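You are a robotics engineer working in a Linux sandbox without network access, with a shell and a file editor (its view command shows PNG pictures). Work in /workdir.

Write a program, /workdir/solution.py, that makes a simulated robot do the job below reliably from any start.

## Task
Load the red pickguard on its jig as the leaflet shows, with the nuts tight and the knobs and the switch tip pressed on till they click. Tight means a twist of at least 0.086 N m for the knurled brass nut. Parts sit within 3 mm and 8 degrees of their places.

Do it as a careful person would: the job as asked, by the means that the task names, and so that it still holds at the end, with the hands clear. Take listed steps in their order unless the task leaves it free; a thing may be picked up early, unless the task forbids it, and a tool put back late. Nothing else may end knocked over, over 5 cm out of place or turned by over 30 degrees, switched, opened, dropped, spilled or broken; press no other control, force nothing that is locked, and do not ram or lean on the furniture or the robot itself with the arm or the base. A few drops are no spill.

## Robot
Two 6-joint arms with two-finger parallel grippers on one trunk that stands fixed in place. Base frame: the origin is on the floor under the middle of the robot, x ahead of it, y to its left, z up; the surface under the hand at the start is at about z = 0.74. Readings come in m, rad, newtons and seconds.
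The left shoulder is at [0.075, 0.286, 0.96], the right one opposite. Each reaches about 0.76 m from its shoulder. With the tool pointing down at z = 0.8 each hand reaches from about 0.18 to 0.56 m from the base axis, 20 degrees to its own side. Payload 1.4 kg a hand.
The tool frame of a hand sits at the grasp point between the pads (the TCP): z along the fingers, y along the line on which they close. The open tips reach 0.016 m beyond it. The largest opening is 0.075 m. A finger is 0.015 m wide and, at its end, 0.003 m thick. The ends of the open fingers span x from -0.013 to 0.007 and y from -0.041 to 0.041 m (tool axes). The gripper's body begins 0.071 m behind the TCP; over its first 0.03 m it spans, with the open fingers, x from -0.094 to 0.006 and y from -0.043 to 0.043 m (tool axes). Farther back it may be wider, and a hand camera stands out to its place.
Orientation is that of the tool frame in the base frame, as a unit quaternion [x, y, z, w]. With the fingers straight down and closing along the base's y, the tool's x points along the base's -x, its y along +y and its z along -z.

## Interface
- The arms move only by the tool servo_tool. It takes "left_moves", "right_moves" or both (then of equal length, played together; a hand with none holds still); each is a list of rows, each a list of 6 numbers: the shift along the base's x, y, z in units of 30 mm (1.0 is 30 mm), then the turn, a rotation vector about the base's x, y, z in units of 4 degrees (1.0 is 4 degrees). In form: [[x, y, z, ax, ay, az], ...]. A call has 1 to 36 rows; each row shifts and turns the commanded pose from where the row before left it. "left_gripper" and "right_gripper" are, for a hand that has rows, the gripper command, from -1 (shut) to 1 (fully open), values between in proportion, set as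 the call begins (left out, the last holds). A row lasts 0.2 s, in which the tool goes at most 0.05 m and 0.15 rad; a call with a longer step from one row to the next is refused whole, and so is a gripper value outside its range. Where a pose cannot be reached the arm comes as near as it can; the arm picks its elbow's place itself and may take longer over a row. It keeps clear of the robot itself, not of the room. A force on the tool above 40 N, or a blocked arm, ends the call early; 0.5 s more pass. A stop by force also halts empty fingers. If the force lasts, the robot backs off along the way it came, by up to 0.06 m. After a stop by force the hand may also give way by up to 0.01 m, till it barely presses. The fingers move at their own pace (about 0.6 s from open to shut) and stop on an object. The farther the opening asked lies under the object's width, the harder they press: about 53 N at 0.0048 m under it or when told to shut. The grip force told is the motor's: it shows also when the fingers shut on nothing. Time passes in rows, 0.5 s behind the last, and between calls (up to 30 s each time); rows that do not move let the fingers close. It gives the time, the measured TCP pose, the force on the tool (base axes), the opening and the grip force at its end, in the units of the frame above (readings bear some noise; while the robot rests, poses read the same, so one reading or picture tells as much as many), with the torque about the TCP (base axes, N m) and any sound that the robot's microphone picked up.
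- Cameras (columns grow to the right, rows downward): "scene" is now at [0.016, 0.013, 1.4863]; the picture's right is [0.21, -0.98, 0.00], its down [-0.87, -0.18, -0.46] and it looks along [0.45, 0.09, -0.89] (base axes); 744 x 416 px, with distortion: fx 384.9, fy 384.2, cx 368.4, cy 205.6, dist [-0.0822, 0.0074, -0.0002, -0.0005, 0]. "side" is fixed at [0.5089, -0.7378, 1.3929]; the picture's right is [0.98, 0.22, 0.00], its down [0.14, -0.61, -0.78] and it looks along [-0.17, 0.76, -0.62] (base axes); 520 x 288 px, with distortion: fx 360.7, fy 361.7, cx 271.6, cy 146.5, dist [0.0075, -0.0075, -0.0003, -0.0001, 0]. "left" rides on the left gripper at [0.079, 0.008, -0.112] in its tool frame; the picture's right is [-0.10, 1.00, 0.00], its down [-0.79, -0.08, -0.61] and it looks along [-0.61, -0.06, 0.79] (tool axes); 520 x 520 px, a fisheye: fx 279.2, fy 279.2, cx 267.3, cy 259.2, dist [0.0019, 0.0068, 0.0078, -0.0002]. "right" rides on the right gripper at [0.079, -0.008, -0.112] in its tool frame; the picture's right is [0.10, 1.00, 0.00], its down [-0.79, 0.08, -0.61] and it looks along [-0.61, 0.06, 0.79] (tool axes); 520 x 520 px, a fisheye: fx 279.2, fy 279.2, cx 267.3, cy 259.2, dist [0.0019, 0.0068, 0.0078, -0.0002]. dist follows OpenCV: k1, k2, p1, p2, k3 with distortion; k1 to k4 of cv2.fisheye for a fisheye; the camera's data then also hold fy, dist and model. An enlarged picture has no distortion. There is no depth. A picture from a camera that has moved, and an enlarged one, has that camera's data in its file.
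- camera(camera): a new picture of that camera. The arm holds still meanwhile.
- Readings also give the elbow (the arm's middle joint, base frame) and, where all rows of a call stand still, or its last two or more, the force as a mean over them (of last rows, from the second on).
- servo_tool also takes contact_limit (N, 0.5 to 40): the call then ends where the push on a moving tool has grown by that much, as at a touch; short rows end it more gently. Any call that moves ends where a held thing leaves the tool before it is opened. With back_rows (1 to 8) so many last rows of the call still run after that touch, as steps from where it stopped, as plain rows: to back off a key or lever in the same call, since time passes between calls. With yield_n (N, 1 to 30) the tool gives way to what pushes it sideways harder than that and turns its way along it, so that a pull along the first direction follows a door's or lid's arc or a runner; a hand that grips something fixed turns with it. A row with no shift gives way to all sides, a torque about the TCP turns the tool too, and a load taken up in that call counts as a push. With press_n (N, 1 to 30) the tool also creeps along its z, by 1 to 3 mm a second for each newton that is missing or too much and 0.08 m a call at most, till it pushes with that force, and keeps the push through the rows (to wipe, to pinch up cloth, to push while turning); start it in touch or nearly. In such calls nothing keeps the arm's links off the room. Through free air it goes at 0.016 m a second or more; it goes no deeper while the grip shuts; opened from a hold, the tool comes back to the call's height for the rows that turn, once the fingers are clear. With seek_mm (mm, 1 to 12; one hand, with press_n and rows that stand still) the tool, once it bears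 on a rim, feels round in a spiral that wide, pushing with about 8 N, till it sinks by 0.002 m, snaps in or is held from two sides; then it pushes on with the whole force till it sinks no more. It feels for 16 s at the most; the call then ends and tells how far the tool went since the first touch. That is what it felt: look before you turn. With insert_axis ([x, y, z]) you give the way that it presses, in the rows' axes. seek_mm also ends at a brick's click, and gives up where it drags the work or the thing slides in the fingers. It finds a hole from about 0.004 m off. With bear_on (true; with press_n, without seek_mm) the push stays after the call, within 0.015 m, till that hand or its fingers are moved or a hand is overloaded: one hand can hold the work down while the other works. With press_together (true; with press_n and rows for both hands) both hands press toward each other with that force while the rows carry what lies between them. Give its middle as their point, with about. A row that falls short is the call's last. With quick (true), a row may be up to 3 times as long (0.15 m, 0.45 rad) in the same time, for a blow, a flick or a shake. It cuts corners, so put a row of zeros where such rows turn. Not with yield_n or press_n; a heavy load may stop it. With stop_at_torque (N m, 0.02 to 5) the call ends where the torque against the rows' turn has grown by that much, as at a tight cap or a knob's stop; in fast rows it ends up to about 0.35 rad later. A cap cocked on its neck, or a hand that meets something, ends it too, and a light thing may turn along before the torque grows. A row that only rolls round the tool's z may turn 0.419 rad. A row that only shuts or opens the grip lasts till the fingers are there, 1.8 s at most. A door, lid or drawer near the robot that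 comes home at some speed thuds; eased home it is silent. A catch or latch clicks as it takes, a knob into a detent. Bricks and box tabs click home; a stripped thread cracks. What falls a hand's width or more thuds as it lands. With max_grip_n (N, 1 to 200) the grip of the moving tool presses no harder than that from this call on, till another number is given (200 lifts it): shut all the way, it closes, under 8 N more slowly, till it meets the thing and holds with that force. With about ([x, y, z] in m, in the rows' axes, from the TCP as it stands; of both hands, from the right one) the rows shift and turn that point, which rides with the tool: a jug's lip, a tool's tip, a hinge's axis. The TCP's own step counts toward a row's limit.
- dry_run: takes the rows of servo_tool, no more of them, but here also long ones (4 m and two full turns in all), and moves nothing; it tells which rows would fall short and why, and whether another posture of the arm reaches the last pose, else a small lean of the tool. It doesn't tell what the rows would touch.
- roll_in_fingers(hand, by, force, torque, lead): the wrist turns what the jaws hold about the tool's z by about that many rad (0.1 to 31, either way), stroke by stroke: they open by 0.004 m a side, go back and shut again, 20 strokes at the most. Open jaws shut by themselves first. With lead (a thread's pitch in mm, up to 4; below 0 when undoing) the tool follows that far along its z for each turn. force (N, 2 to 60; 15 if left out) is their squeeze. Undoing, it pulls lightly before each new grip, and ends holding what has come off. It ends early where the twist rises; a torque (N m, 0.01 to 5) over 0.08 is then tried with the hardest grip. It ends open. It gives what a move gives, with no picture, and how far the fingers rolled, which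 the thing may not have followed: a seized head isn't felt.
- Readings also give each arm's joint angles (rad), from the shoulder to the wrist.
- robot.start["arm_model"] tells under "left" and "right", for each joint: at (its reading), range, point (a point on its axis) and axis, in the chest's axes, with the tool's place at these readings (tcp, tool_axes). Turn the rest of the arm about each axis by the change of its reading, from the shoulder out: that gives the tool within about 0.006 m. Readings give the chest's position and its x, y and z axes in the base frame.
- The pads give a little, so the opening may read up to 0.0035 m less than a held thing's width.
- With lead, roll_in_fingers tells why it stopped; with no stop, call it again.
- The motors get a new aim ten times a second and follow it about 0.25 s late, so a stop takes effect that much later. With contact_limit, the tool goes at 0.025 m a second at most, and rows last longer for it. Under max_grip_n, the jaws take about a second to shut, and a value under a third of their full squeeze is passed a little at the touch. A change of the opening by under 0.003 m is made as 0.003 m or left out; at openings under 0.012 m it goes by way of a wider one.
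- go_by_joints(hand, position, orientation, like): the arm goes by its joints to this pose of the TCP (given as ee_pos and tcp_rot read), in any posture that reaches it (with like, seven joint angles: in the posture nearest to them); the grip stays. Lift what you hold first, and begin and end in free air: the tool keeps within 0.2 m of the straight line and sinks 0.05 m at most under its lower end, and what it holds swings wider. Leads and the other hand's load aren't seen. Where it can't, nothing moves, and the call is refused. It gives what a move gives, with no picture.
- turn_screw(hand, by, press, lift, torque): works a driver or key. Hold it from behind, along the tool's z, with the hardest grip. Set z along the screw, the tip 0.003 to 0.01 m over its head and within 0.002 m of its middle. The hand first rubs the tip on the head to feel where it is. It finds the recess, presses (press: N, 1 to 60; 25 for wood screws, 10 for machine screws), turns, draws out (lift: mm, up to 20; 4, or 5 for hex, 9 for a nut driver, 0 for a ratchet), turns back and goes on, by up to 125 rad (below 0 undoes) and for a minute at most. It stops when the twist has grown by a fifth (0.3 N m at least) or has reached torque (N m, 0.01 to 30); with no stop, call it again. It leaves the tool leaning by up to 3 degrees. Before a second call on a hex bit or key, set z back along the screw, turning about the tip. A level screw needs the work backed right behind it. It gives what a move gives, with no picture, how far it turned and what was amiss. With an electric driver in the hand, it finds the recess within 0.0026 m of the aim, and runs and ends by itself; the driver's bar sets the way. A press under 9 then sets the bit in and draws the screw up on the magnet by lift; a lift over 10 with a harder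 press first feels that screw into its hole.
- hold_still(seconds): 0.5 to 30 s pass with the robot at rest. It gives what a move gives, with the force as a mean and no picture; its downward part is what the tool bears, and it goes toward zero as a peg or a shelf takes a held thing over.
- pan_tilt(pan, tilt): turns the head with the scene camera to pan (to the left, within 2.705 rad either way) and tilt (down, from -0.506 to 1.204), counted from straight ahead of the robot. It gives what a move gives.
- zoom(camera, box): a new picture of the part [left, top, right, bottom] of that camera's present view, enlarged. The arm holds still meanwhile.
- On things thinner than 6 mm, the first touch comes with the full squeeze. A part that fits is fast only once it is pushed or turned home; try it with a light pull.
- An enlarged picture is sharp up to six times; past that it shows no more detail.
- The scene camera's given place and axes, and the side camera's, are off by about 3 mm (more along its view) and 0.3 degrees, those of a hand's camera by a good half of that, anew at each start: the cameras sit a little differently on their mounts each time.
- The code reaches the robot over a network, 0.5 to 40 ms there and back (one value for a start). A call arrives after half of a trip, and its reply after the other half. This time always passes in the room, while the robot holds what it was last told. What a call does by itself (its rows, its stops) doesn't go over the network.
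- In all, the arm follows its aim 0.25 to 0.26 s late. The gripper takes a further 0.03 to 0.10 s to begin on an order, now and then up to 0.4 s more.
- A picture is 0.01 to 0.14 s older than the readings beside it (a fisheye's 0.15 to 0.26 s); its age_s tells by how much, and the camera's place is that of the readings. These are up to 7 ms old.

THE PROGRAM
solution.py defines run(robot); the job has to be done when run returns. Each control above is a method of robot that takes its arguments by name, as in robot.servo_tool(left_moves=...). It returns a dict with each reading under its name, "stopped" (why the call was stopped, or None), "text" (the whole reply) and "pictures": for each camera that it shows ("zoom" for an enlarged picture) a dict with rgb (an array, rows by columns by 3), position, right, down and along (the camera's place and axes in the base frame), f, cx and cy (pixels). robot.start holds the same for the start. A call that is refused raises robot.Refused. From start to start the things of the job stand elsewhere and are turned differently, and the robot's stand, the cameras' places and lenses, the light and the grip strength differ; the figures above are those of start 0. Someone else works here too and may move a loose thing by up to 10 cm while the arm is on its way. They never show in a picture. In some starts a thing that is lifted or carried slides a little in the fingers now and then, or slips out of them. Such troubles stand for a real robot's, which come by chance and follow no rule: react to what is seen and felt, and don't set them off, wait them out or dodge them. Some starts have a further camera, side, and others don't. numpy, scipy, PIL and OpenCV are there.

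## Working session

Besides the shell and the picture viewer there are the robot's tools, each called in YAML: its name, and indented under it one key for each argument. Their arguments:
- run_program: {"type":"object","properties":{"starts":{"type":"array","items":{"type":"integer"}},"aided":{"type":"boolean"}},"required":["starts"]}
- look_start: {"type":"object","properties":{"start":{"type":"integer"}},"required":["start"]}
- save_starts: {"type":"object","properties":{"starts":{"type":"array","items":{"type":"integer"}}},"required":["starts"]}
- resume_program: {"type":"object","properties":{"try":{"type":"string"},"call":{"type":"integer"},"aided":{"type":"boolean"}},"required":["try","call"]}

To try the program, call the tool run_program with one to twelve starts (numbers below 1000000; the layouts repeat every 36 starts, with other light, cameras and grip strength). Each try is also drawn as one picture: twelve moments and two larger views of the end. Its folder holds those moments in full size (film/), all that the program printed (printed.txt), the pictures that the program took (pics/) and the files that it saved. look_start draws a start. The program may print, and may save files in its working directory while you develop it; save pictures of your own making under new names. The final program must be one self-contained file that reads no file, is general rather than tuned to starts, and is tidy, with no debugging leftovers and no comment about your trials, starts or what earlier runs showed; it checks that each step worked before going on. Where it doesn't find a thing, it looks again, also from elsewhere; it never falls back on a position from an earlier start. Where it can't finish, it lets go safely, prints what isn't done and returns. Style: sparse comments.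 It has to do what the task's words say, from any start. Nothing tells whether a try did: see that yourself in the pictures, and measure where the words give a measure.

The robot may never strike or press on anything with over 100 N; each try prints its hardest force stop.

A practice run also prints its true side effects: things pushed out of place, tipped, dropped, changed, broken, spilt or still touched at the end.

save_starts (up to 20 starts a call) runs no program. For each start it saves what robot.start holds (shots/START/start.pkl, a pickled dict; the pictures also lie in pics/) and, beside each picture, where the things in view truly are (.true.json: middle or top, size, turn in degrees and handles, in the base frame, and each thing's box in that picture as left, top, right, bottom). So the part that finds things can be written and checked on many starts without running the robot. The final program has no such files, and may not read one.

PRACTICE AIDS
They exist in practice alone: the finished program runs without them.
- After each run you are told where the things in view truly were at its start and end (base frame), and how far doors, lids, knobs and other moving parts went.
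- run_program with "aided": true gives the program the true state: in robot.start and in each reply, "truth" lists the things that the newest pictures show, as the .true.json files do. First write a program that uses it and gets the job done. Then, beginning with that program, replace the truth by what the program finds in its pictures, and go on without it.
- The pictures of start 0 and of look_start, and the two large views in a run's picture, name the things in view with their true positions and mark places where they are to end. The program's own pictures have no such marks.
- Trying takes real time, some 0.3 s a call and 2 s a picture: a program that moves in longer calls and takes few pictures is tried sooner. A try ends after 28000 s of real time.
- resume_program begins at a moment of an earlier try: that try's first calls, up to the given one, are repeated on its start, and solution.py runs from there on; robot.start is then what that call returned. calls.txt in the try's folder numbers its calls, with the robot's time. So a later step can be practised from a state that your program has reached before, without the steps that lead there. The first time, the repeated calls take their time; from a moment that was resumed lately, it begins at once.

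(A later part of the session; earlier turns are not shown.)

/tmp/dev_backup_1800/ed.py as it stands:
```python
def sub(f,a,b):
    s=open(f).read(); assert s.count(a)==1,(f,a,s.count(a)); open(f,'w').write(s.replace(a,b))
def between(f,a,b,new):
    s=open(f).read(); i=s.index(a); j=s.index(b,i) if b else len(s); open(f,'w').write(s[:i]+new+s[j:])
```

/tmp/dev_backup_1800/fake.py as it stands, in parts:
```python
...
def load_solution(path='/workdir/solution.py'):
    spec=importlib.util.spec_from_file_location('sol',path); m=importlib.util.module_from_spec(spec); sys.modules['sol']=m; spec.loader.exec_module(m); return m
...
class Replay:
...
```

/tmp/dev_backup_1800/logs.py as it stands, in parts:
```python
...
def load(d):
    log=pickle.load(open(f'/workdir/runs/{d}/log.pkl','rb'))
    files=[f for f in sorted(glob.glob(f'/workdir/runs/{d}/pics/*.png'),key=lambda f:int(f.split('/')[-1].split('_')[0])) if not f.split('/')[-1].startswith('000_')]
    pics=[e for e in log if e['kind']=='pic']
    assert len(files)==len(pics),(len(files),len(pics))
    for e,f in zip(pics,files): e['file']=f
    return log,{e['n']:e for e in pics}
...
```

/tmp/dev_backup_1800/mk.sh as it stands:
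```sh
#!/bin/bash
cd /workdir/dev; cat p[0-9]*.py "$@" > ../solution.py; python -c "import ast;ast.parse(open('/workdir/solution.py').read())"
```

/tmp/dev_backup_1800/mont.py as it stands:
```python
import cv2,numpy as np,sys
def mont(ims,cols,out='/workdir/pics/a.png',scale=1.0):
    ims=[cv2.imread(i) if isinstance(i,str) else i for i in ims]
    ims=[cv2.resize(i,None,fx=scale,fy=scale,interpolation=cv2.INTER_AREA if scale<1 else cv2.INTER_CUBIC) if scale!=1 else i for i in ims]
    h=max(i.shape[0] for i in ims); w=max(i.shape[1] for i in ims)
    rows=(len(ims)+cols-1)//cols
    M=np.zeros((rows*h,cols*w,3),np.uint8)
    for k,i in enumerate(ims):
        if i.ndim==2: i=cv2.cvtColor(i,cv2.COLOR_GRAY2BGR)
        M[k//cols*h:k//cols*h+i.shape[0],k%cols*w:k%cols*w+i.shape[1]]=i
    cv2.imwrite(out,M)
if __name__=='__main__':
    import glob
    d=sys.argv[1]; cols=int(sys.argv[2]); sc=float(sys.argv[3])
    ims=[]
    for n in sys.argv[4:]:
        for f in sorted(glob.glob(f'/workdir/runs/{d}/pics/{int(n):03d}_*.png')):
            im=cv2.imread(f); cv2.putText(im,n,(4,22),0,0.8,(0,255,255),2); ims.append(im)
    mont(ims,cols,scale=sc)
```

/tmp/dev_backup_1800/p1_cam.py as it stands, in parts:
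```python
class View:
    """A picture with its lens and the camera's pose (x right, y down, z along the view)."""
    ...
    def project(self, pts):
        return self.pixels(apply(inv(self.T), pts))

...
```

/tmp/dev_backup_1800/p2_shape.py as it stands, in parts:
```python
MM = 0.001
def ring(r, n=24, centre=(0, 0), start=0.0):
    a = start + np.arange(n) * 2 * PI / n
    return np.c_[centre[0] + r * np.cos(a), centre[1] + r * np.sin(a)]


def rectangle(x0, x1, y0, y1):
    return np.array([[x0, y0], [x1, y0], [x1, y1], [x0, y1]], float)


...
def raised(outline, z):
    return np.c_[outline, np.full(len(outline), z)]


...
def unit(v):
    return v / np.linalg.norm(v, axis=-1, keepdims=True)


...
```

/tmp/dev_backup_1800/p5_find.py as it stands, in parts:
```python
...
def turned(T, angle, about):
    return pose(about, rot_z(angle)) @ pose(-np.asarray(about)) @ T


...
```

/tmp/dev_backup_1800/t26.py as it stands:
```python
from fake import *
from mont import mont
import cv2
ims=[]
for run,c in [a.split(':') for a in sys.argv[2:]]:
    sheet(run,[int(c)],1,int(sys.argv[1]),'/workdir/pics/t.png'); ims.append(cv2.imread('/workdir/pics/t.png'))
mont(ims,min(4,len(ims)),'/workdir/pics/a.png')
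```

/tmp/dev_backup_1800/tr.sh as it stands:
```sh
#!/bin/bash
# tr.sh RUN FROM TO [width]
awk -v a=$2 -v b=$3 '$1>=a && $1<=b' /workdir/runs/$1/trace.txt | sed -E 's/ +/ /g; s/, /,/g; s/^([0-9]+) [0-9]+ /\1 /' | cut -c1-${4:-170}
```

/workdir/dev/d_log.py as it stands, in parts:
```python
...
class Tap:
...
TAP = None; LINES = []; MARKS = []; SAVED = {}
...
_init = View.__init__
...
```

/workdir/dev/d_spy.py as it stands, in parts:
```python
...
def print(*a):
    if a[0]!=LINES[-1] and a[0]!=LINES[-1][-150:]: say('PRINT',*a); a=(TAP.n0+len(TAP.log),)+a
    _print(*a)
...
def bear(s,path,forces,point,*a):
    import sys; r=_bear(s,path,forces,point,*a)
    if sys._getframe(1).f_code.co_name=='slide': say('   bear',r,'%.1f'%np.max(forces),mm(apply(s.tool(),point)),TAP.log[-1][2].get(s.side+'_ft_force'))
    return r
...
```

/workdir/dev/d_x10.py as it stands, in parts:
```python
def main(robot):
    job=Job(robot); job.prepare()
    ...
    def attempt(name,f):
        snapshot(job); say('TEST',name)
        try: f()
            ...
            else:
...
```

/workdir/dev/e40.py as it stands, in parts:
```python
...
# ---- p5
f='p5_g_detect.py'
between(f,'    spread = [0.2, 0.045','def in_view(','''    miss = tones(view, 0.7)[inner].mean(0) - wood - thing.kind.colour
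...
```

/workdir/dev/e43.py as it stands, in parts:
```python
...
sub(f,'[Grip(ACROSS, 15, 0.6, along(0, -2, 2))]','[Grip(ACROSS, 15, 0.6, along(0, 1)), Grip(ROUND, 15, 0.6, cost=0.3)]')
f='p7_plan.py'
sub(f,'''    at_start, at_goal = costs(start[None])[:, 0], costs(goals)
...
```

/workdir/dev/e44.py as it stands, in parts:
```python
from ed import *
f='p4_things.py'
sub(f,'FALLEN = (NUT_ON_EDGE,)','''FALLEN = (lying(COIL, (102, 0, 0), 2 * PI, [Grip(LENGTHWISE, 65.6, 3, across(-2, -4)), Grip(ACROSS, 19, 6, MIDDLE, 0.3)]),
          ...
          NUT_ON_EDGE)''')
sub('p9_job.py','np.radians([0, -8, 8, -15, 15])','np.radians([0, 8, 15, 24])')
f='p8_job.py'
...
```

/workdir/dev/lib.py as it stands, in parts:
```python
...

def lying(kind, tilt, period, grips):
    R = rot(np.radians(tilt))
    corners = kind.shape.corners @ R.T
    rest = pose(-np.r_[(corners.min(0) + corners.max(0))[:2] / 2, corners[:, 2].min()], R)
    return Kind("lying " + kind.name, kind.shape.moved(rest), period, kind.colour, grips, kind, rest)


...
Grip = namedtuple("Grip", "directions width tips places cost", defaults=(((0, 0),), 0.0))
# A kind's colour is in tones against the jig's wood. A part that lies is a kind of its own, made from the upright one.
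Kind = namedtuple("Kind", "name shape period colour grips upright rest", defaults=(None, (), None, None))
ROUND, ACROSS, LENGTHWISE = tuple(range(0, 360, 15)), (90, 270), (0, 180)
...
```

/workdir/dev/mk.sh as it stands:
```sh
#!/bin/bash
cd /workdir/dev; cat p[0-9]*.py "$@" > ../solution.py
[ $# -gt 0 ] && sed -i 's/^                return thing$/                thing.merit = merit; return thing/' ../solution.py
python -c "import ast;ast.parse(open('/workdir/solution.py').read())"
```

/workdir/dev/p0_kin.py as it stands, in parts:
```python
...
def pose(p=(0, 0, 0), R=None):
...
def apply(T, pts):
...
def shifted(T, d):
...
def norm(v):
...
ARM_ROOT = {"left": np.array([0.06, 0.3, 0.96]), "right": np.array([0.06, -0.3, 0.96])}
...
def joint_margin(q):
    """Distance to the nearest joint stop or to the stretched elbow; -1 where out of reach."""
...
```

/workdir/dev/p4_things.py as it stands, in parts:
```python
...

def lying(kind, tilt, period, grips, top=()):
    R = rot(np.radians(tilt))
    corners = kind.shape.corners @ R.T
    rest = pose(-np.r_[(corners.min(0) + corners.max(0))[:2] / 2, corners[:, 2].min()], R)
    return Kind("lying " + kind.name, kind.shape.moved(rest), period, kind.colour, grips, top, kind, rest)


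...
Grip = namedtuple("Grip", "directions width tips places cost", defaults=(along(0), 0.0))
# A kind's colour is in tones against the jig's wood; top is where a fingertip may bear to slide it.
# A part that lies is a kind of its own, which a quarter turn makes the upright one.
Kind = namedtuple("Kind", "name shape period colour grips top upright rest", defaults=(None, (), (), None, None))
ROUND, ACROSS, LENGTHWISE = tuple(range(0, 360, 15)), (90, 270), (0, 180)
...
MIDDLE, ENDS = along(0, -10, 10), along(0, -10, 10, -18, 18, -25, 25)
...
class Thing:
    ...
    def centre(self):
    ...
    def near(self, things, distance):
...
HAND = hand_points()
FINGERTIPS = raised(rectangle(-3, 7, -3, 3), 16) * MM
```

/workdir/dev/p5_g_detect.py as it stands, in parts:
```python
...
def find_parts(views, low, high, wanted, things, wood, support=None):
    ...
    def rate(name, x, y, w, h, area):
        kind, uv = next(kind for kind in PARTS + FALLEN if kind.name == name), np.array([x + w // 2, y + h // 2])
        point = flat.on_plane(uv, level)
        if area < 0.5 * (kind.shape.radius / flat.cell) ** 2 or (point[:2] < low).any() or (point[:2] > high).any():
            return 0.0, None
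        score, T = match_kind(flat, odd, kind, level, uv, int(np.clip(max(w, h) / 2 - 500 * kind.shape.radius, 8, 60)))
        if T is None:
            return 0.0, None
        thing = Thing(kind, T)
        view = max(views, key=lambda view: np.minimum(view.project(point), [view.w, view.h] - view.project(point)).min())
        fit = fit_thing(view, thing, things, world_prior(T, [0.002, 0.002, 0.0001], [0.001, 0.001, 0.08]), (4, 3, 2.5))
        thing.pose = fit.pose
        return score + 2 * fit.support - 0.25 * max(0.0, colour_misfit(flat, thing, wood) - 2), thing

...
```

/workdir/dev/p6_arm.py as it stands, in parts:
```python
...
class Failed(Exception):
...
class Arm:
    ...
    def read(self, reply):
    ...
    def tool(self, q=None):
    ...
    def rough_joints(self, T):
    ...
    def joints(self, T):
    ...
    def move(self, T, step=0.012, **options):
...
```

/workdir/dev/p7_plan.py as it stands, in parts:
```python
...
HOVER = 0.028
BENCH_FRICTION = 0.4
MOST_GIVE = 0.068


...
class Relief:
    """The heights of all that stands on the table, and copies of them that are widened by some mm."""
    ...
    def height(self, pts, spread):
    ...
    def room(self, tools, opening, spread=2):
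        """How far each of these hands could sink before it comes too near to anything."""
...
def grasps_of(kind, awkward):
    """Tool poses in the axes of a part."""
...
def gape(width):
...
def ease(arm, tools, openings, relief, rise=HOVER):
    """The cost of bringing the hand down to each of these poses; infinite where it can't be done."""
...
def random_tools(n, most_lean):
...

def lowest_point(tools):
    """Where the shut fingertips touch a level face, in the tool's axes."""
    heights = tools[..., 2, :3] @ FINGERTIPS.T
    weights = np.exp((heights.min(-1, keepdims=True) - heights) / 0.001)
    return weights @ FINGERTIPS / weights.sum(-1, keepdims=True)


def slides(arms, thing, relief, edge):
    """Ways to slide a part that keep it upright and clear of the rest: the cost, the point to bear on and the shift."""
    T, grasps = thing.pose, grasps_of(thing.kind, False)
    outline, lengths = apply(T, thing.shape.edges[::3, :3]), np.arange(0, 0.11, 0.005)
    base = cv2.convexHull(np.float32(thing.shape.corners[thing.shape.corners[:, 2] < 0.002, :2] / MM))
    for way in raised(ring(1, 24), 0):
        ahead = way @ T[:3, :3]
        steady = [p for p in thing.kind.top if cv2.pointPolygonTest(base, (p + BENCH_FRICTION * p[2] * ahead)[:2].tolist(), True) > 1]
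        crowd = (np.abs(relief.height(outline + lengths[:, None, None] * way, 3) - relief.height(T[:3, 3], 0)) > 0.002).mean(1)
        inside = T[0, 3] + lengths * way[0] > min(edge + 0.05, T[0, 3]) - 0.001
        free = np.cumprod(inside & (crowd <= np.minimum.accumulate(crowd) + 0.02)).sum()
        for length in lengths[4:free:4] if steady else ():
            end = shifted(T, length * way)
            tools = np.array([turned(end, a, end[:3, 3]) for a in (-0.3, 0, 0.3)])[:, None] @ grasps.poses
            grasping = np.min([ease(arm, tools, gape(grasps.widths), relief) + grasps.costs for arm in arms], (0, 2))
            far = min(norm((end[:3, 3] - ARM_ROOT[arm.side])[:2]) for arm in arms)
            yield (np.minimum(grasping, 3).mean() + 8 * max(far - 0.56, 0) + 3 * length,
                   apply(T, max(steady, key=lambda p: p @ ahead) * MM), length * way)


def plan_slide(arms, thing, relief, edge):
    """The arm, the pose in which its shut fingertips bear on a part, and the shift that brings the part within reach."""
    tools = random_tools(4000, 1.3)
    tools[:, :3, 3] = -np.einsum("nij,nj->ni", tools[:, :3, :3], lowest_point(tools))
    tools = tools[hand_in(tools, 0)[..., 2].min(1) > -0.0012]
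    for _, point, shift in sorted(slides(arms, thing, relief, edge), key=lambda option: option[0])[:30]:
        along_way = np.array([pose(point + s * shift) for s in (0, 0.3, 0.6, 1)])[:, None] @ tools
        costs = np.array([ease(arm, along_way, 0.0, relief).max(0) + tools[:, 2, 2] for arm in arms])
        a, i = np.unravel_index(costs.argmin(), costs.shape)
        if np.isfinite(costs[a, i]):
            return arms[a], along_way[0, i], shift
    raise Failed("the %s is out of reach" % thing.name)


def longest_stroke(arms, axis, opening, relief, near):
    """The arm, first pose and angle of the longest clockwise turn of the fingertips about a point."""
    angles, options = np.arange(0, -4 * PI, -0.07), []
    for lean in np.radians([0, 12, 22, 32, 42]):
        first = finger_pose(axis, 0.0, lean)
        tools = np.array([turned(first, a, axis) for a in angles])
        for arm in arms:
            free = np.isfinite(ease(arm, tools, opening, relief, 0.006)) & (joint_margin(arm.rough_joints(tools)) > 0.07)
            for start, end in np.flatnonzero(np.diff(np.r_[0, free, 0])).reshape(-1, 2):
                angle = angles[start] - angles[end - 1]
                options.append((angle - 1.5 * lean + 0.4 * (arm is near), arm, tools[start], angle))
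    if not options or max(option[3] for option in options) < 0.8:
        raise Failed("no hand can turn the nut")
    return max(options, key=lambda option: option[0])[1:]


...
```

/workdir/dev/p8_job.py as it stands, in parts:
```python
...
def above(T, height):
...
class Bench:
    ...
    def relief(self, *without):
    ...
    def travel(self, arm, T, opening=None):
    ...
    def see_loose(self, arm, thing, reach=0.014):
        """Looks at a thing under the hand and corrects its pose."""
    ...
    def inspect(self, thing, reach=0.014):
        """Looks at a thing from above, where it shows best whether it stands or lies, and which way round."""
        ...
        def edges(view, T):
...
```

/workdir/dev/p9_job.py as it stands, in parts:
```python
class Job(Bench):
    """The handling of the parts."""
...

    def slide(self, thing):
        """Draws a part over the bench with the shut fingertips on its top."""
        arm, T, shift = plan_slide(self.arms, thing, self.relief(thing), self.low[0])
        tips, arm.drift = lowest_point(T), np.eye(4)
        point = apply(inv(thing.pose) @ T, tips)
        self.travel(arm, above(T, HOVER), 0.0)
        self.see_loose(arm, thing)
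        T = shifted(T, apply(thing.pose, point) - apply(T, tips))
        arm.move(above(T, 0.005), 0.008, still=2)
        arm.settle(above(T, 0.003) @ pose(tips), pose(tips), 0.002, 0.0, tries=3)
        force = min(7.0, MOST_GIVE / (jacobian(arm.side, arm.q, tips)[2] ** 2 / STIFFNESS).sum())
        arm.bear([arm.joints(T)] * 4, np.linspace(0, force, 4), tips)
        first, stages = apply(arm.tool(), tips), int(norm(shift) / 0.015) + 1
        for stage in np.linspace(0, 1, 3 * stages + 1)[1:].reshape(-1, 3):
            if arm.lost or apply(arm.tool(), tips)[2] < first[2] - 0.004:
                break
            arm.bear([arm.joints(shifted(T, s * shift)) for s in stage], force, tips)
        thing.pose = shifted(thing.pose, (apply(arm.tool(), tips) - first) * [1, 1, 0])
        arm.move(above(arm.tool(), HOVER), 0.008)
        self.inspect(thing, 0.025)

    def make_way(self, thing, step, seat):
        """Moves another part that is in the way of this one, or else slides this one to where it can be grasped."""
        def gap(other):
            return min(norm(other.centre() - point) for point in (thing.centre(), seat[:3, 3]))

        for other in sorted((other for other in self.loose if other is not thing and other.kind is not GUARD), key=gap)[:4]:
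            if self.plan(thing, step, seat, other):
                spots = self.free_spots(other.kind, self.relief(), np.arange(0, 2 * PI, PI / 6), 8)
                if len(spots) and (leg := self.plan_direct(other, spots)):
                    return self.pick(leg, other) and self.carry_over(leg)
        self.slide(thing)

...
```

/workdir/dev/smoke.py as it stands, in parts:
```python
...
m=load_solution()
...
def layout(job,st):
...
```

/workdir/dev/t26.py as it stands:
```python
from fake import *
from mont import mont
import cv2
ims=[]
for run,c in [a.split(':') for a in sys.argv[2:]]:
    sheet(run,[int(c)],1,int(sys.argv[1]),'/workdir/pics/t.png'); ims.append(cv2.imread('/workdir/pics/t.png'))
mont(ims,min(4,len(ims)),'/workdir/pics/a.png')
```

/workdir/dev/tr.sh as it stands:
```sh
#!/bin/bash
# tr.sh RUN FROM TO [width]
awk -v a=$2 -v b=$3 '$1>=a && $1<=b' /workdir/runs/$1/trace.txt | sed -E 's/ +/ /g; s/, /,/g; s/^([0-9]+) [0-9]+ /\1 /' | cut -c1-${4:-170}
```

run_program:
  starts: [17,15,0]

```text
start 17: the program ran to its end; ended at 331 s after 137 calls; force stops 0; side effects: none; picture: runs/034_start17/film.png
truly, at the start (base frame, m): red pickguard middle [0.522, 0.432, 0.763], turned -90.0 degrees; bare single coil middle [0.651, -0.033, 0.749], turned -96.0 degrees; cream coil cover middle [0.644, -0.161, 0.749], turned -113.0 degrees; new potentiometer middle [0.531, -0.139, 0.758], turned -131.0 degrees; bare single coil middle [0.576, -0.045, 0.749], turned -5.0 degrees; cream coil cover middle [0.577, -0.169, 0.749], turned -88.0 degrees; new potentiometer middle [0.459, 0.019, 0.758], turned -45.0 degrees; bare single coil middle [0.777, -0.084, 0.749], turned 121.0 degrees; cream coil cover middle [0.472, -0.177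, 0.749], turned 73.0 degrees; new potentiometer middle [0.579, 0.017, 0.758], turned 59.0 degrees; green blade switch middle [0.343, 0.502, 0.763], turned 96.0 degrees; knurled brass nut middle [0.322, -0.141, 0.742], turned 20.0 degrees; chrome dome knob middle [0.313, -0.052, 0.749], turned 47.0 degrees; chrome dome knob middle [0.433, -0.113, 0.749], turned -94.0 degrees; knurled brass nut middle [0.407, 0.028, 0.742], turned -18.0 degrees; chrome dome knob middle [0.431, -0.072, 0.749], turned -27.0 degrees
truly, at the end (base frame, m): red pickguard middle [0.522, 0.432, 0.763], turned -90.0 degrees; bare single coil middle [0.651, -0.033, 0.749], turned -96.0 degrees; cream coil cover middle [0.521, 0.026, 0.749], turned -60.0 degrees; new potentiometer middle [0.531, -0.139, 0.758], turned -131.0 degrees; bare single coil middle [0.576, -0.045, 0.749], turned -5.0 degrees; cream coil cover middle [0.577, -0.169, 0.749], turned -88.0 degrees; new potentiometer middle [0.459, 0.019, 0.758], turned -45.0 degrees; bare single coil middle [0.771, -0.085, 0.749], turned 127.0 degrees; cream coil cover middle [0.472, -0.177, 0.749], turned 73.0 degrees; new potentiometer middle [0.579, 0.017, 0.758], turned 59.0 degrees; green blade switch middle [0.343, 0.502, 0.763], turned 96.0 degrees; knurled brass nut middle [0.322, -0.141, 0.742], turned 20.0 degrees; chrome dome knob middle [0.313, -0.052, 0.749], turned 47.0 degrees; chrome dome knob middle [0.433, -0.113, 0.749], turned -94.0 degrees; knurled brass nut middle [0.407, 0.028, 0.742], turned -18.0 degrees; chrome dome knob middle [0.431, -0.072, 0.749], turned -27.0 degrees
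53 slide coil [775.1, -84.0]
66   to [776.7, -84.3]
66 slide coil [776.7, -84.3]
76   to [776.3, -83.6]
76 slide coil [776.3, -83.6]
86   to [776.2, -84.0]
86 slide coil [776.2, -84.0]
96   to [773.3, -82.7]
96 slide coil [773.3, -82.7]
106   to [770.9, -85.8]
106 fetch cover [641.7, -160.1] 1.0582063745604031
135   to [520.7, 25.8]
137 331 real 236 cpu 66

start 15: the program ran to its end; ended at 285 s after 107 calls; force stops 0; side effects: none; picture: runs/034_start15/film.png
truly, at the start (base frame, m): red pickguard middle [0.525, 0.278, 0.763], turned -92.0 degrees; bare single coil middle [0.658, -0.178, 0.749], turned -87.0 degrees; cream coil cover middle [0.719, -0.333, 0.749], turned 75.0 degrees; new potentiometer middle [0.324, 0.095, 0.758], turned 129.0 degrees; bare single coil middle [0.557, -0.151, 0.749], turned -88.0 degrees; cream coil cover middle [0.618, -0.312, 0.749], turned 44.0 degrees; new potentiometer middle [0.506, -0.191, 0.758], turned 31.0 degrees; bare single coil middle [0.425, -0.14, 0.749], turned -112.0 degrees; cream coil cover middle [0.607, -0.219, 0.749], turned -73.0 degrees; new potentiometer middle [0.325, -0.039, 0.758], turned 24.0 degrees; green blade switch middle [0.345, 0.292, 0.763], turned -73.0 degrees; knurled brass nut middle [0.543, -0.285, 0.742], turned -150.0 degrees; chrome dome knob middle [0.428, -0.239, 0.749], turned -170.0 degrees; knurled brass nut middle [0.444, -0.285, 0.742], turned 19.0 degrees; chrome dome knob middle [0.347, -0.338, 0.749], turned 77.0 degrees; knurled brass nut middle [0.319, -0.236, 0.742], turned -50.0 degrees
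truly, at the end (base frame, m): red pickguard middle [0.525, 0.278, 0.763], turned -92.0 degrees; bare single coil middle [0.658, -0.178, 0.749], turned -87.0 degrees; cream coil cover middle [0.726, -0.335, 0.749], turned 75.0 degrees; new potentiometer middle [0.324, 0.095, 0.758], turned 129.0 degrees; bare single coil middle [0.557, -0.151, 0.749], turned -88.0 degrees; cream coil cover middle [0.618, -0.312, 0.749], turned 44.0 degrees; new potentiometer middle [0.506, -0.191, 0.758], turned 31.0 degrees; bare single coil middle [0.425, -0.14, 0.749], turned -112.0 degrees; cream coil cover middle [0.607, -0.219, 0.749], turned -73.0 degrees; new potentiometer middle [0.325, -0.039, 0.758], turned 24.0 degrees; green blade switch middle [0.345, 0.292, 0.763], turned -73.0 degrees; knurled brass nut middle [0.543, -0.285, 0.742], turned -150.0 degrees; chrome dome knob middle [0.428, -0.239, 0.749], turned -170.0 degrees; knurled brass nut middle [0.444, -0.285, 0.742], turned 19.0 degrees; chrome dome knob middle [0.347, -0.338, 0.749], turned 77.0 degrees; knurled brass nut middle [0.319, -0.236, 0.742], turned -50.0 degrees
56 slide cover [725.1, -331.7]
65   to [729.2, -332.3]
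65 slide cover [729.2, -332.3]
75   to [730.8, -332.7]
75 slide cover [730.8, -332.7]
86   to [731.9, -332.7]
86 slide cover [731.9, -332.7]
96   to [732.2, -332.4]
96 slide cover [732.2, -332.4]
105   to [732.6, -333.4]
107 285 real 203 cpu 59

start 0: the program ran to its end; ended at 161 s after 62 calls; force stops 0; side effects: none; picture: runs/034_start0/film.png
truly, at the start (base frame, m): red pickguard middle [0.336, 0.334, 0.763], turned -89.0 degrees; bare single coil middle [0.489, -0.122, 0.749], turned -69.0 degrees; cream coil cover middle [0.674, -0.242, 0.749], turned 7.0 degrees; new potentiometer middle [0.387, -0.071, 0.758], turned 92.0 degrees; bare single coil middle [0.433, -0.094, 0.749], turned -97.0 degrees; cream coil cover middle [0.468, -0.241, 0.749], turned -102.0 degrees; new potentiometer middle [0.18, -0.272, 0.758], turned -175.0 degrees; bare single coil middle [0.295, -0.294, 0.749], turned 91.0 degrees; cream coil cover middle [0.355, -0.145, 0.749], turned -92.0 degrees; new potentiometer middle [0.402, -0.261, 0.758], turned -156.0 degrees; green blade switch middle [0.195, 0.403, 0.763], turned -89.0 degrees; knurled brass nut middle [0.251, -0.253, 0.742], turned -164.0 degrees; chrome dome knob middle [0.316, -0.182, 0.749], turned -19.0 degrees; knurled brass nut middle [0.194, -0.032, 0.742], turned 162.0 degrees; chrome dome knob middle [0.25, -0.186, 0.749], turned -86.0 degrees; knurled brass nut middle [0.17, -0.149, 0.742], turned 170.0 degrees
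truly, at the end (base frame, m): red pickguard middle [0.336, 0.334, 0.763], turned -89.0 degrees; bare single coil middle [0.489, -0.122, 0.749], turned -69.0 degrees; cream coil cover middle [0.674, -0.242, 0.749], turned 7.0 degrees; new potentiometer middle [0.387, -0.071, 0.758], turned 92.0 degrees; bare single coil middle [0.433, -0.094, 0.749], turned -97.0 degrees; cream coil cover middle [0.468, -0.241, 0.749], turned -102.0 degrees; new potentiometer middle [0.18, -0.272, 0.758], turned -175.0 degrees; bare single coil middle [0.295, -0.294, 0.749], turned 91.0 degrees; cream coil cover middle [0.355, -0.145, 0.749], turned -92.0 degrees; new potentiometer middle [0.402, -0.261, 0.758], turned -156.0 degrees; green blade switch middle [0.195, 0.403, 0.763], turned -89.0 degrees; knurled brass nut middle [0.251, -0.253, 0.742], turned -164.0 degrees; chrome dome knob middle [0.316, -0.182, 0.749], turned -19.0 degrees; knurled brass nut middle [0.194, -0.032, 0.742], turned 162.0 degrees; chrome dome knob middle [0.25, -0.186, 0.749], turned -86.0 degrees; knurled brass nut middle [0.17, -0.149, 0.742], turned 170.0 degrees
62 161 real 124 cpu 39
```

```bash
cd /workdir/dev; ./tr.sh 034_start17 53 86 150 | grep -v 'fit find\|sup 0.[0-4]' | head -40;  ./tr.sh 034_start15 56 76 150 | grep -v 'fit find\|sup 0.[0-4]' | head -30; ./tr.sh 034_start0 50 70 900 | grep look_round; python t26.py 440 034_start17:56 034_start17:69 034_start15:59 034_start15:65
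```

```text
53 fit fit_mounted sup 0.79 n 400 [0.4,-0.8,0.1] [-0.0,-0.2,-0.1]
53 calibrate (0) 0.64 [9,-12,1,3,-45,-43,-2,4,-4,-4,-17,1,-3,0,5,2,-1,0,0,1,1,7,9,0]
53 look_round (0) pickgua(523,434,761|-0) coil(649,-32,740|84) coil(775,-84,740|121) coil(575,-44,740|175) cover(642,-160,740|67) cover(470,-176,740|7
53 PRINT slide coil [775.1,-84.0]
53 TEST slide
56 fit match sup 0.78 n 232 [-5.0,3.2,2.7] [-0.1,-0.5,0.1]
57 move (1) [-2.2,-1.2,-1.8] [0.1,0.1,0.1]
60 settle (3) err 5.4 at [5.2,1.3,19.3] [2.0,-6.3,0.2]
61 bear True 4.4 [761.5,-63.8,757.7] [-2.1,-0.6,5.0]
62 bear True 4.4 [741.6,-69.8,741.9] [4.4,0.5,1.1]
63 move (1) [-2.2,-0.5,-1.8] [-0.0,0.4,-0.1]
66 fit match sup 0.83 n 244 [1.0,0.7,-0.4] [0.1,-0.3,-0.2]
66 fit match sup 0.83 n 244 [1.0,0.7,-0.4] [0.2,-0.3,-8.1]
66 inspect (3) coil [776.7,-84.3,742.4] 121
66 slide (13) SLID
66 PRINT to [776.7,-84.3]
66 PRINT slide coil [776.7,-84.3]
66 TEST slide
69 fit match sup 0.78 n 177 [1.7,-2.2,0.4] [-0.1,-0.0,-0.2]
69 fit match sup 0.78 n 177 [-0.3,0.1,0.4] [-0.1,-0.1,-0.2]
70 move (1) [0.2,0.3,-0.0] [0.0,-0.2,-0.0]
70 settle (0) err 0.3 at [0.2,0.3,2.0] [0.0,-0.2,-0.0]
71 bear True 4.6 [763.5,-65.5,758.2] [0.3,1.2,3.9]
72 bear True 4.6 [744.0,-71.8,741.6] [2.5,1.3,1.6]
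73 move (1) [-0.7,0.2,-2.4] [-0.1,0.5,0.0]
76 fit match sup 0.84 n 244 [-0.4,0.6,-0.3] [0.2,-0.2,-3.7]
76 fit match sup 0.83 n 244 [-0.4,0.6,-0.3] [0.2,-0.1,-7.6]
76 inspect (3) coil [776.3,-83.6,742.5] 121
76 slide (10) SLID
76 PRINT to [776.3,-83.6]
76 PRINT slide coil [776.3,-83.6]
76 TEST slide
79 fit match sup 0.78 n 183 [2.1,-3.4,0.2] [-0.1,0.0,-0.3]
79 fit match sup 0.78 n 183 [-0.2,-0.1,0.2] [-0.1,0.0,-0.3]
80 move (1) [-0.0,0.2,-1.8] [-0.0,0.1,0.0]
80 settle (0) err 0.2 at [-0.0,0.2,0.2] [-0.0,0.1,0.0]
81 bear True 4.6 [763.7,-66.1,757.8] [-0.7,0.0,4.0]
82 bear True 4.6 [744.4,-72.5,741.4] [4.0,1.9,2.0]
83 move (1) [-1.4,0.1,-1.3] [0.1,0.1,0.1]
86 fit match sup 0.84 n 244 [0.9,0.4,-0.5] [0.2,-0.1,-3.6]
56 fit fit_mounted sup 0.74 n 458 [0.6,-0.9,-0.6] [0.0,0.0,-0.1]
56 calibrate (0) 0.70 [5,4,3,12,-3,62,9,1,-1,-7,-16,1,0,0,-3,-1,5,0,0,0,1,6,10,0]
56 look_round (0) pickgua(530,279,761|-2) coil(562,-150,740|92) coil(663,-177,740|93) coil(430,-139,740|68) cover(612,-218,740|107) cover(623,-310,740
56 PRINT slide cover [725.1,-331.7]
56 TEST slide
58 fit match sup 0.75 n 150 [-5.1,0.9,2.7] [-0.1,-0.0,0.2]
59 move (1) [1.1,0.4,0.9] [-0.1,-0.4,-0.0]
60 settle (1) err 0.8 at [0.7,0.3,1.1] [-0.0,-0.2,-0.0]
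61 bear True 7.0 [730.0,-307.8,758.2] [-0.3,0.2,6.8]
62 bear True 7.0 [705.3,-303.2,740.8] [-1.6,-0.5,7.1]
63 move (1) [-0.2,0.3,-0.8] [0.0,0.2,0.0]
65 fit match sup 0.77 n 148 [-0.1,0.4,-0.3] [0.0,-0.0,0.2]
65 fit match sup 0.77 n 148 [-0.1,0.4,-0.3] [0.0,-0.0,-4.5]
65 inspect (2) cover [729.2,-332.3,742.5] 76
65 slide (9) SLID
65 PRINT to [729.2,-332.3]
65 PRINT slide cover [729.2,-332.3]
65 TEST slide
68 fit match sup 0.76 n 150 [0.7,-3.1,0.6] [-0.3,0.1,-0.7]
68 fit match sup 0.76 n 150 [-0.9,-0.0,0.6] [-0.3,0.1,-0.7]
69 move (1) [-0.7,-0.1,-0.5] [0.1,0.2,0.2]
69 settle (0) err 0.7 at [-0.7,-0.1,1.5] [0.1,0.2,0.2]
70 bear True 6.9 [732.0,-312.2,757.6] [-2.4,-0.4,6.8]
71 bear True 6.9 [708.5,-306.9,741.1] [-0.9,-0.6,5.3]
72 move (1) [-0.2,0.4,-0.9] [0.0,0.0,0.1]
75 fit match sup 0.77 n 148 [0.3,-0.4,-0.6] [0.1,-0.1,0.2]
75 fit match sup 0.77 n 148 [0.2,-0.4,-0.6] [0.1,-0.1,-4.5]
75 fit match sup 0.50 n 125 [-0.1,0.8,0.8] [-0.0,-0.1,0.5]
75 inspect (3) cover [730.8,-332.7,742.5] 75
75 slide (10) SLID
61 look_round (2) pickgua(336,336,761|1) coil(487,-120,740|111) coil(432,-93,740|83) coil(294,-292,740|91) cover(353,-143,740|88) cover(466,-240,740|78) cover(672,-241,740|7) switch(194,404,740|91) pot(385,-73,740|90) pot(403,-258,740|-155) knob(314,-180,740|0) knob(249,-184,740|-0) knob(582,-195,740|0) nut(249,-251,740|-0) nut(192,-31,740|-0) lying s(401,233,740|2) nut(404,234,740|-0) pot(182,-272,740|-60) stand(336,336,761|1) leaflet(549,95,740|-1) bar(204,-150,740|90) MISSING []
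```

View /workdir/pics/a.png

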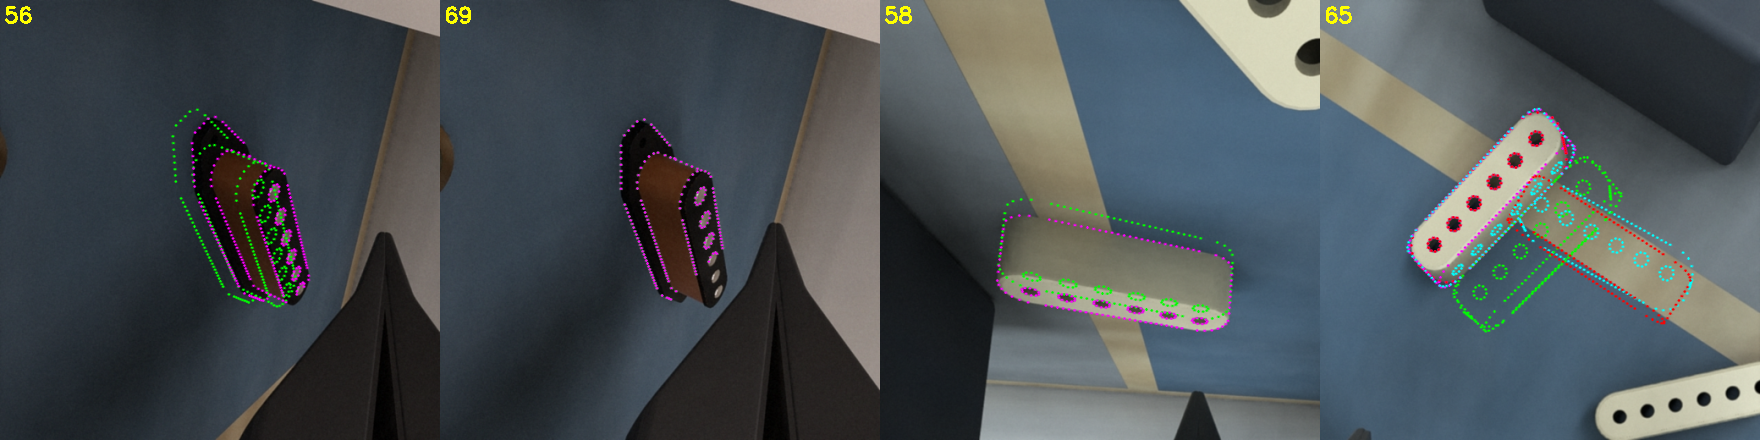

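```bash
cd /workdir/dev; cat > t45.py <<'E'
import pickle,numpy as np,re
from scipy.spatial.transform import Rotation as Ro
for run,calls in (('033_start2',(62,63)),('034_start15',(61,62,70,71)),('034_start17',(61,62,101,102))):
    d=pickle.load(open(f'/workdir/runs/{run}/log.pkl','rb'))
    for c in calls:
        r=d['log'][c-1][2]; R=Ro.from_quat(r['right_tcp_rot']).as_matrix(); print(run,c,'down in tool',(-R[2]).round(2).tolist(),r['right_ee_pos'],r['right_ft_force'])
for run in ('032_start0','032_start2','032_start6','032_start11','032_start17'):
    d=pickle.load(open(f'/workdir/runs/{run}/log.pkl','rb')); L=open(f'/workdir/runs/{run}/trace.txt').read().split('\n')
    for i,l in enumerate(L):
        if 'PRINT slide' in l:
            c=int(l.split()[0]); nxt=[x for x in L[i+1:] if 'PRINT   to' in x][:1]
            for k in range(c+2,c+16):
                n,kw,r=d['log'][k]
                s='left' if 'left_moves' in kw else 'right'
                if n=='servo_tool' and r[s+'_width']<0.002 and r[s+'_ee_pos'][2]<0.785 and len(kw[s+'_moves'])>7:
                    R=Ro.from_quat(r[s+'_tcp_rot']).as_matrix(); print(run,l[l.index('slide'):],nxt[0][nxt[0].index('to'):] if nxt else '',(-R[2]).round(2).tolist(),r[s+'_ee_pos'],r[s+'_ft_force']); break
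E
python t45.py
```

```text
033_start2 62 down in tool [0.41, -0.75, 0.53] [0.7192, -0.1153, 0.768] [-1.6, -1.0, 6.1]
033_start2 63 down in tool [0.42, -0.71, 0.56] [0.6222, -0.1656, 0.7516] [0.0, 0.5, 5.2]
034_start15 61 down in tool [0.73, -0.05, 0.68] [0.7187, -0.3089, 0.7759] [-0.3, 0.2, 6.8]
034_start15 62 down in tool [0.69, -0.04, 0.72] [0.6953, -0.3018, 0.7593] [-1.6, -0.5, 7.1]
034_start15 70 down in tool [0.66, -0.3, 0.68] [0.7221, -0.3112, 0.7764] [-2.4, -0.4, 6.8]
034_start15 71 down in tool [0.64, -0.28, 0.72] [0.6998, -0.3055, 0.7604] [-0.9, -0.6, 5.3]
034_start17 61 down in tool [0.11, -0.89, 0.45] [0.7487, -0.0698, 0.7661] [-2.1, -0.6, 5.0]
034_start17 62 down in tool [0.12, -0.87, 0.47] [0.7289, -0.0754, 0.7505] [4.4, 0.5, 1.1]
034_start17 101 down in tool [0.06, -0.88, 0.46] [0.7475, -0.0721, 0.7657] [-0.1, -1.4, 4.6]
034_start17 102 down in tool [0.09, -0.86, 0.5] [0.7274, -0.0808, 0.7504] [2.7, -0.5, 1.8]
032_start2 slide cover [739.7, -95.5] to [641.2, -149.7] [0.43, -0.72, 0.54] [0.6239, -0.1696, 0.7533] [0.7, 1.1, -0.6]
032_start6 slide switch tip [259.8, 93.5] to [182.9, 0.5] [0.04, -0.26, 0.97] [0.2071, 0.0016, 0.7682] [1.6, 1.1, -0.6]
032_start11 slide coil [601.3, -211.9] to [553.1, -222.6] [-0.08, 0.11, 0.99] [0.5598, -0.2355, 0.7705] [0.9, 0.6, -1.0]
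032_start17 slide coil [775.0, -84.0] to [674.8, -112.2] [0.12, -0.88, 0.47] [0.6485, -0.0971, 0.7549] [1.3, 0.1, 1.2]
```

```bash
cd /workdir/dev; python - <<'E'
from ed import *
between('p7_plan.py',"def lowest_point(tools):","def longest_stroke(",'''def slides(arms, thing, relief, edge):
    """The shifts that keep a part on the bench and clear of the rest, each with the cost of grasping it there."""
    T, grasps = thing.pose, grasps_of(thing.kind, False)
    outline, lengths = apply(T, thing.shape.edges[::3, :3]), np.arange(0, 0.09, 0.005)
    for way in raised(ring(1, 24), 0):
        crowd = (np.abs(relief.height(outline + lengths[:, None, None] * way, 3) - relief.height(T[:3, 3], 0)) > 0.002).mean(1)
        inside = T[0, 3] + lengths * way[0] > min(edge + 0.05, T[0, 3]) - 0.001
        free = np.cumprod(inside & (crowd <= np.minimum.accumulate(crowd) + 0.02)).sum()
        for length in lengths[4:free:3]:
            end = shifted(T, length * way)
            tools = np.array([turned(end, a, end[:3, 3]) for a in (-0.3, 0, 0.3)])[:, None] @ grasps.poses
            grasping = np.min([ease(arm, tools, gape(grasps.widths), relief) + grasps.costs for arm in arms], (0, 2))
            far = min(norm((end[:3, 3] - ARM_ROOT[arm.side])[:2]) for arm in arms)
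            yield np.minimum(grasping, 3).mean() + 8 * max(far - 0.56, 0) + 3 * length, length * way


def hooks(arm, thing, own, way):
    """Poses of the shut hand, sunk in behind a part; how deep each catches it, and how far off its middle."""
    tools, rng = random_tools(60000, 1.3), np.random.default_rng(3)
    corners, side = apply(thing.pose, thing.shape.corners), np.cross([0, 0, 1], way)
    aside = rng.uniform(-0.4, 0.4, len(tools)) * np.ptp(corners @ side)
    behind = rng.uniform(-0.6, 1, len(tools)) * (np.ptp(corners @ way) / 2 + 0.016)
    tools[:, :3, 3] = thing.centre() + np.outer(aside, side) - np.outer(behind, way) - tools[:, :3, :3] @ [0.002, 0, 0.016]
    keep = np.flatnonzero(joint_margin(arm.rough_joints(tools)) > 0)[:5000]
    tools, aside = tools[keep], aside[keep]
    tools[:, 2, 3] -= np.minimum(own.room(tools, 0, 1), own.room(pose(0.002 * way) @ tools, 0, 1)) - 0.0005
    depth = -own.room(pose(0.012 * way) @ tools, 0, 1)
    return tools[depth > 0.001], depth[depth > 0.001], np.abs(aside[depth > 0.001])


def plan_slide(arms, thing, relief, edge):
    """The arm, the pose in which its shut fingers catch behind a part, how deep, and the shift that brings it within reach."""
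    own, options = Relief(np.full_like(relief.heights, apply(thing.pose, thing.shape.corners)[:, 2].min()), [thing]), []
    for rank, (cost, shift) in enumerate(sorted(slides(arms, thing, relief, edge), key=lambda option: option[0])[:40]):
        if options and rank > 7:
            break
        for arm in arms:
            tools, depth, aside = hooks(arm, thing, own, unit(shift))
            along_way = np.array([pose(s * shift) for s in (0, 0.5, 1.1)])[:, None] @ tools
            costs = cost + ease(arm, along_way, 0.0, relief).max(0) + 0.004 / depth + 50 * aside + tools[:, 2, 2]
            if np.isfinite(costs).any():
                options.append((costs.min(), arm, tools[costs.argmin()], depth[costs.argmin()], shift))
    if not options:
        raise Failed("the %s is out of reach" % thing.name)
    return min(options, key=lambda option: option[0])[1:]


''')
sub('p7_plan.py',"BENCH_FRICTION = 0.4\nMOST_GIVE = 0.068\n","")
between('p9_job.py',"    def slide(self, thing):","    def make_way(",'''    def slide(self, thing):
        """Draws a part over the bench with the shut fingers behind it; where they catch it only slightly, they bear down."""
        arm, T, depth, shift = plan_slide(self.arms, thing, self.relief(thing), self.low[0])
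        planned, force, arm.drift = thing.centre(), 3.0 * (depth < 0.006), np.eye(4)
        self.travel(arm, above(T, HOVER), 0.0)
        self.see_loose(arm, thing)
        T = shifted(T, thing.centre() - planned)
        arm.move(above(T, 0.003), 0.008)
        arm.bear([arm.joints(T)] * 3, np.linspace(0, force, 3), FINGERTIP)
        for stage in np.linspace(0, 1.1, 3 * int(norm(shift) / 0.015) + 4)[1:].reshape(-1, 3):
            if arm.lost or (apply(arm.tool(), FINGERTIP) - apply(T, FINGERTIP))[2] < -0.007:
                break
            arm.bear([arm.joints(shifted(T, s * shift)) for s in stage], force, FINGERTIP)
        thing.pose = shifted(thing.pose, 0.8 * (arm.tool() - T)[:3, 3] * [1, 1, 0])
        arm.move(above(arm.tool(), HOVER), 0.008)
        self.inspect(thing, 0.03)

''')
sub('p7_plan.py',"tools[:, :3, :3] @ [0.002, 0, 0.016]","tools[:, :3, :3] @ FINGERTIP")
sub('p5_find.py' if 'FINGERTIPS =' in open('p5_find.py').read() else 'p4_things.py',"FINGERTIPS = raised(rectangle(-3, 7, -3, 3), 16) * MM","FINGERTIP = np.array([0.002, 0.0, 0.016])")
import re
s=open('p4_things.py').read()
s=s.replace("def lying(kind, tilt, period, grips, top=()):","def lying(kind, tilt, period, grips):").replace("kind.colour, grips, top, kind, rest)","kind.colour, grips, kind, rest)")
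s=s.replace("against the jig's wood; top is where a fingertip may bear to slide it.","against the jig's wood.")
s=s.replace('"name shape period colour grips top upright rest", defaults=(None, (), (), None, None)','"name shape period colour grips upright rest", defaults=(None, (), None, None)')
s,n=re.subn(r"\], raised\((ENDS|along\([-0-9, ]*\)), [0-9.]+\)\)","])",s); print(n)
open('p4_things.py','w').write(s)
E
grep -n "\.top\b\|FINGERTIPS\|lowest_point" p*.py d_*.py smoke.py | grep -v d_res | cut -c1-120
sed -i 's/^    t0=time.time(); r=_ps(arms,t,rel,e).*/    t0=time.time(); r=_ps(arms,t,rel,e); print("\\n  SLIDE",t.name,m.mm(t.pose[:2,3]),r[0].side,"down",(-r[1][2,:3]).round(2).tolist(),"tip",m.mm(m.apply(r[1],m.FINGERTIP)),"depth",m.mm(r[2]),m.mm(r[3][:2]),"%.0fs"%(time.time()-t0)); return r/' smoke.py
cat > t46.py <<'E'
from smoke import *
for st,name,key in ((17,'coil',1),(15,'cover',1),(2,'cover',1),(0,'nut',-1),(11,'pot',1),(6,'knob',1)):
    m.TAP=m.Tap(R(st)); m.TAP._r.screw=False; m.LINES.append(''); job=m.Job(m.TAP)
    layout(job,st); order=[s.kind.name for s in m.STEPS]
    job.loose=[t for t in job.loose if t.name not in order[:order.index(name)]]
    t=max([t for t in job.loose if t.name==name],key=lambda t:key*t.pose[0,3])
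    try: m.plan_slide(job.arms,t,job.relief(t),job.low[0])
    except m.Failed as e: print(st,e)
E
./mk.sh d_log.py d_spy.py d_x10.py; python t46.py | grep .
```

```text
6
  SLIDE coil [777.0, -84.0] right down [0.21, -0.89, 0.41] tip [777.7, -53.7, 759.3] depth 2.4 [-25.0, -43.3] 10s
  SLIDE cover [719.0, -333.0] right down [0.52, 0.65, 0.55] tip [737.7, -347.5, 757.7] depth 4.9 [-32.5, 56.3] 10s
  SLIDE cover [740.0, -95.0] right down [-0.02, -0.86, 0.51] tip [764.0, -96.1, 756.8] depth 3.8 [-48.3, -12.9] 6s
  SLIDE nut [170.0, -149.0] right down [0.33, -0.51, 0.79] tip [169.9, -128.4, 743.7] depth 4.5 [-0.0, -20.0] 27s
  SLIDE pot [717.1, -115.2] right down [0.15, -0.79, 0.6] tip [735.5, -120.1, 757.1] depth 22.0 [-80.0, 0.0] 9s
  SLIDE knob [418.6, -227.0] right down [-0.0, 0.03, 1.0] tip [408.4, -244.6, 740.6] depth 18.2 [10.0, 17.3] 29s
```

```bash
cd /workdir/dev; ./tr.sh 034_start0 0 30 900 | grep survey; python - <<'E'
from fake import *
m=load_solution()
R=Replay('034_start0'); ims=[]
for c,f in R.pic.items():
    if c>16: break
    p=list(R.d['log'][c-1][2]['pictures'].values())[0]; v=m.View.__new__(m.View); m._init(v,dict(p,rgb=cv2.imread(f)[:,:,::-1]))
    uv=v.project(np.array([0.402,0.233,0.745]))
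    if v.inside(uv[None],30)[0] and v.f[0]>500: ims.append(cv2.resize(cv2.getRectSubPix(cv2.imread(f),(160,160),tuple(map(float,uv))),None,fx=3,fy=3))
cv2.imwrite('/workdir/pics/a.png',np.hstack(ims))
E
```

```text
18 survey (10) jig [371.6,86.3,770.0] pickgua(336,336,761|1) coil(487,-120,740|111) coil(432,-93,740|83) coil(294,-292,740|91) cover(353,-143,740|88) cover(466,-240,740|78) cover(672,-241,740|7) switch(194,404,740|91) pot(385,-73,740|90) pot(403,-258,740|-155) knob(314,-180,740|0) knob(249,-184,740|-0) knob(582,-195,740|0) nut(249,-251,740|-0) nut(192,-31,740|-0) lying s(401,233,740|2) nut(404,234,740|-0) stand(336,336,761|1) leaflet(549,95,740|-1) bar(204,-150,740|90) MISSING ['pot']
```

View /workdir/pics/a.png

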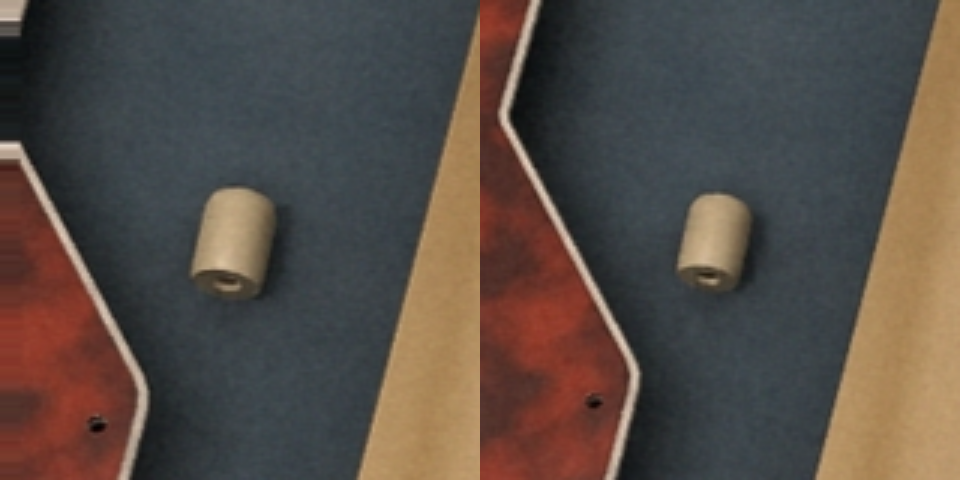

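```bash
cd /workdir/dev; python - <<'E'
from ed import *
sub('p5_g_detect.py',"        return score + 2 * fit.support - 0.25","        taken = thing.near(found + [other for other in things if other.kind.colour], 0.01)\n        return score + 2 * fit.support - 9 * taken - 0.25")
E
./mk.sh d_log.py d_spy.py d_x10.py
```

```text
(no output)
```

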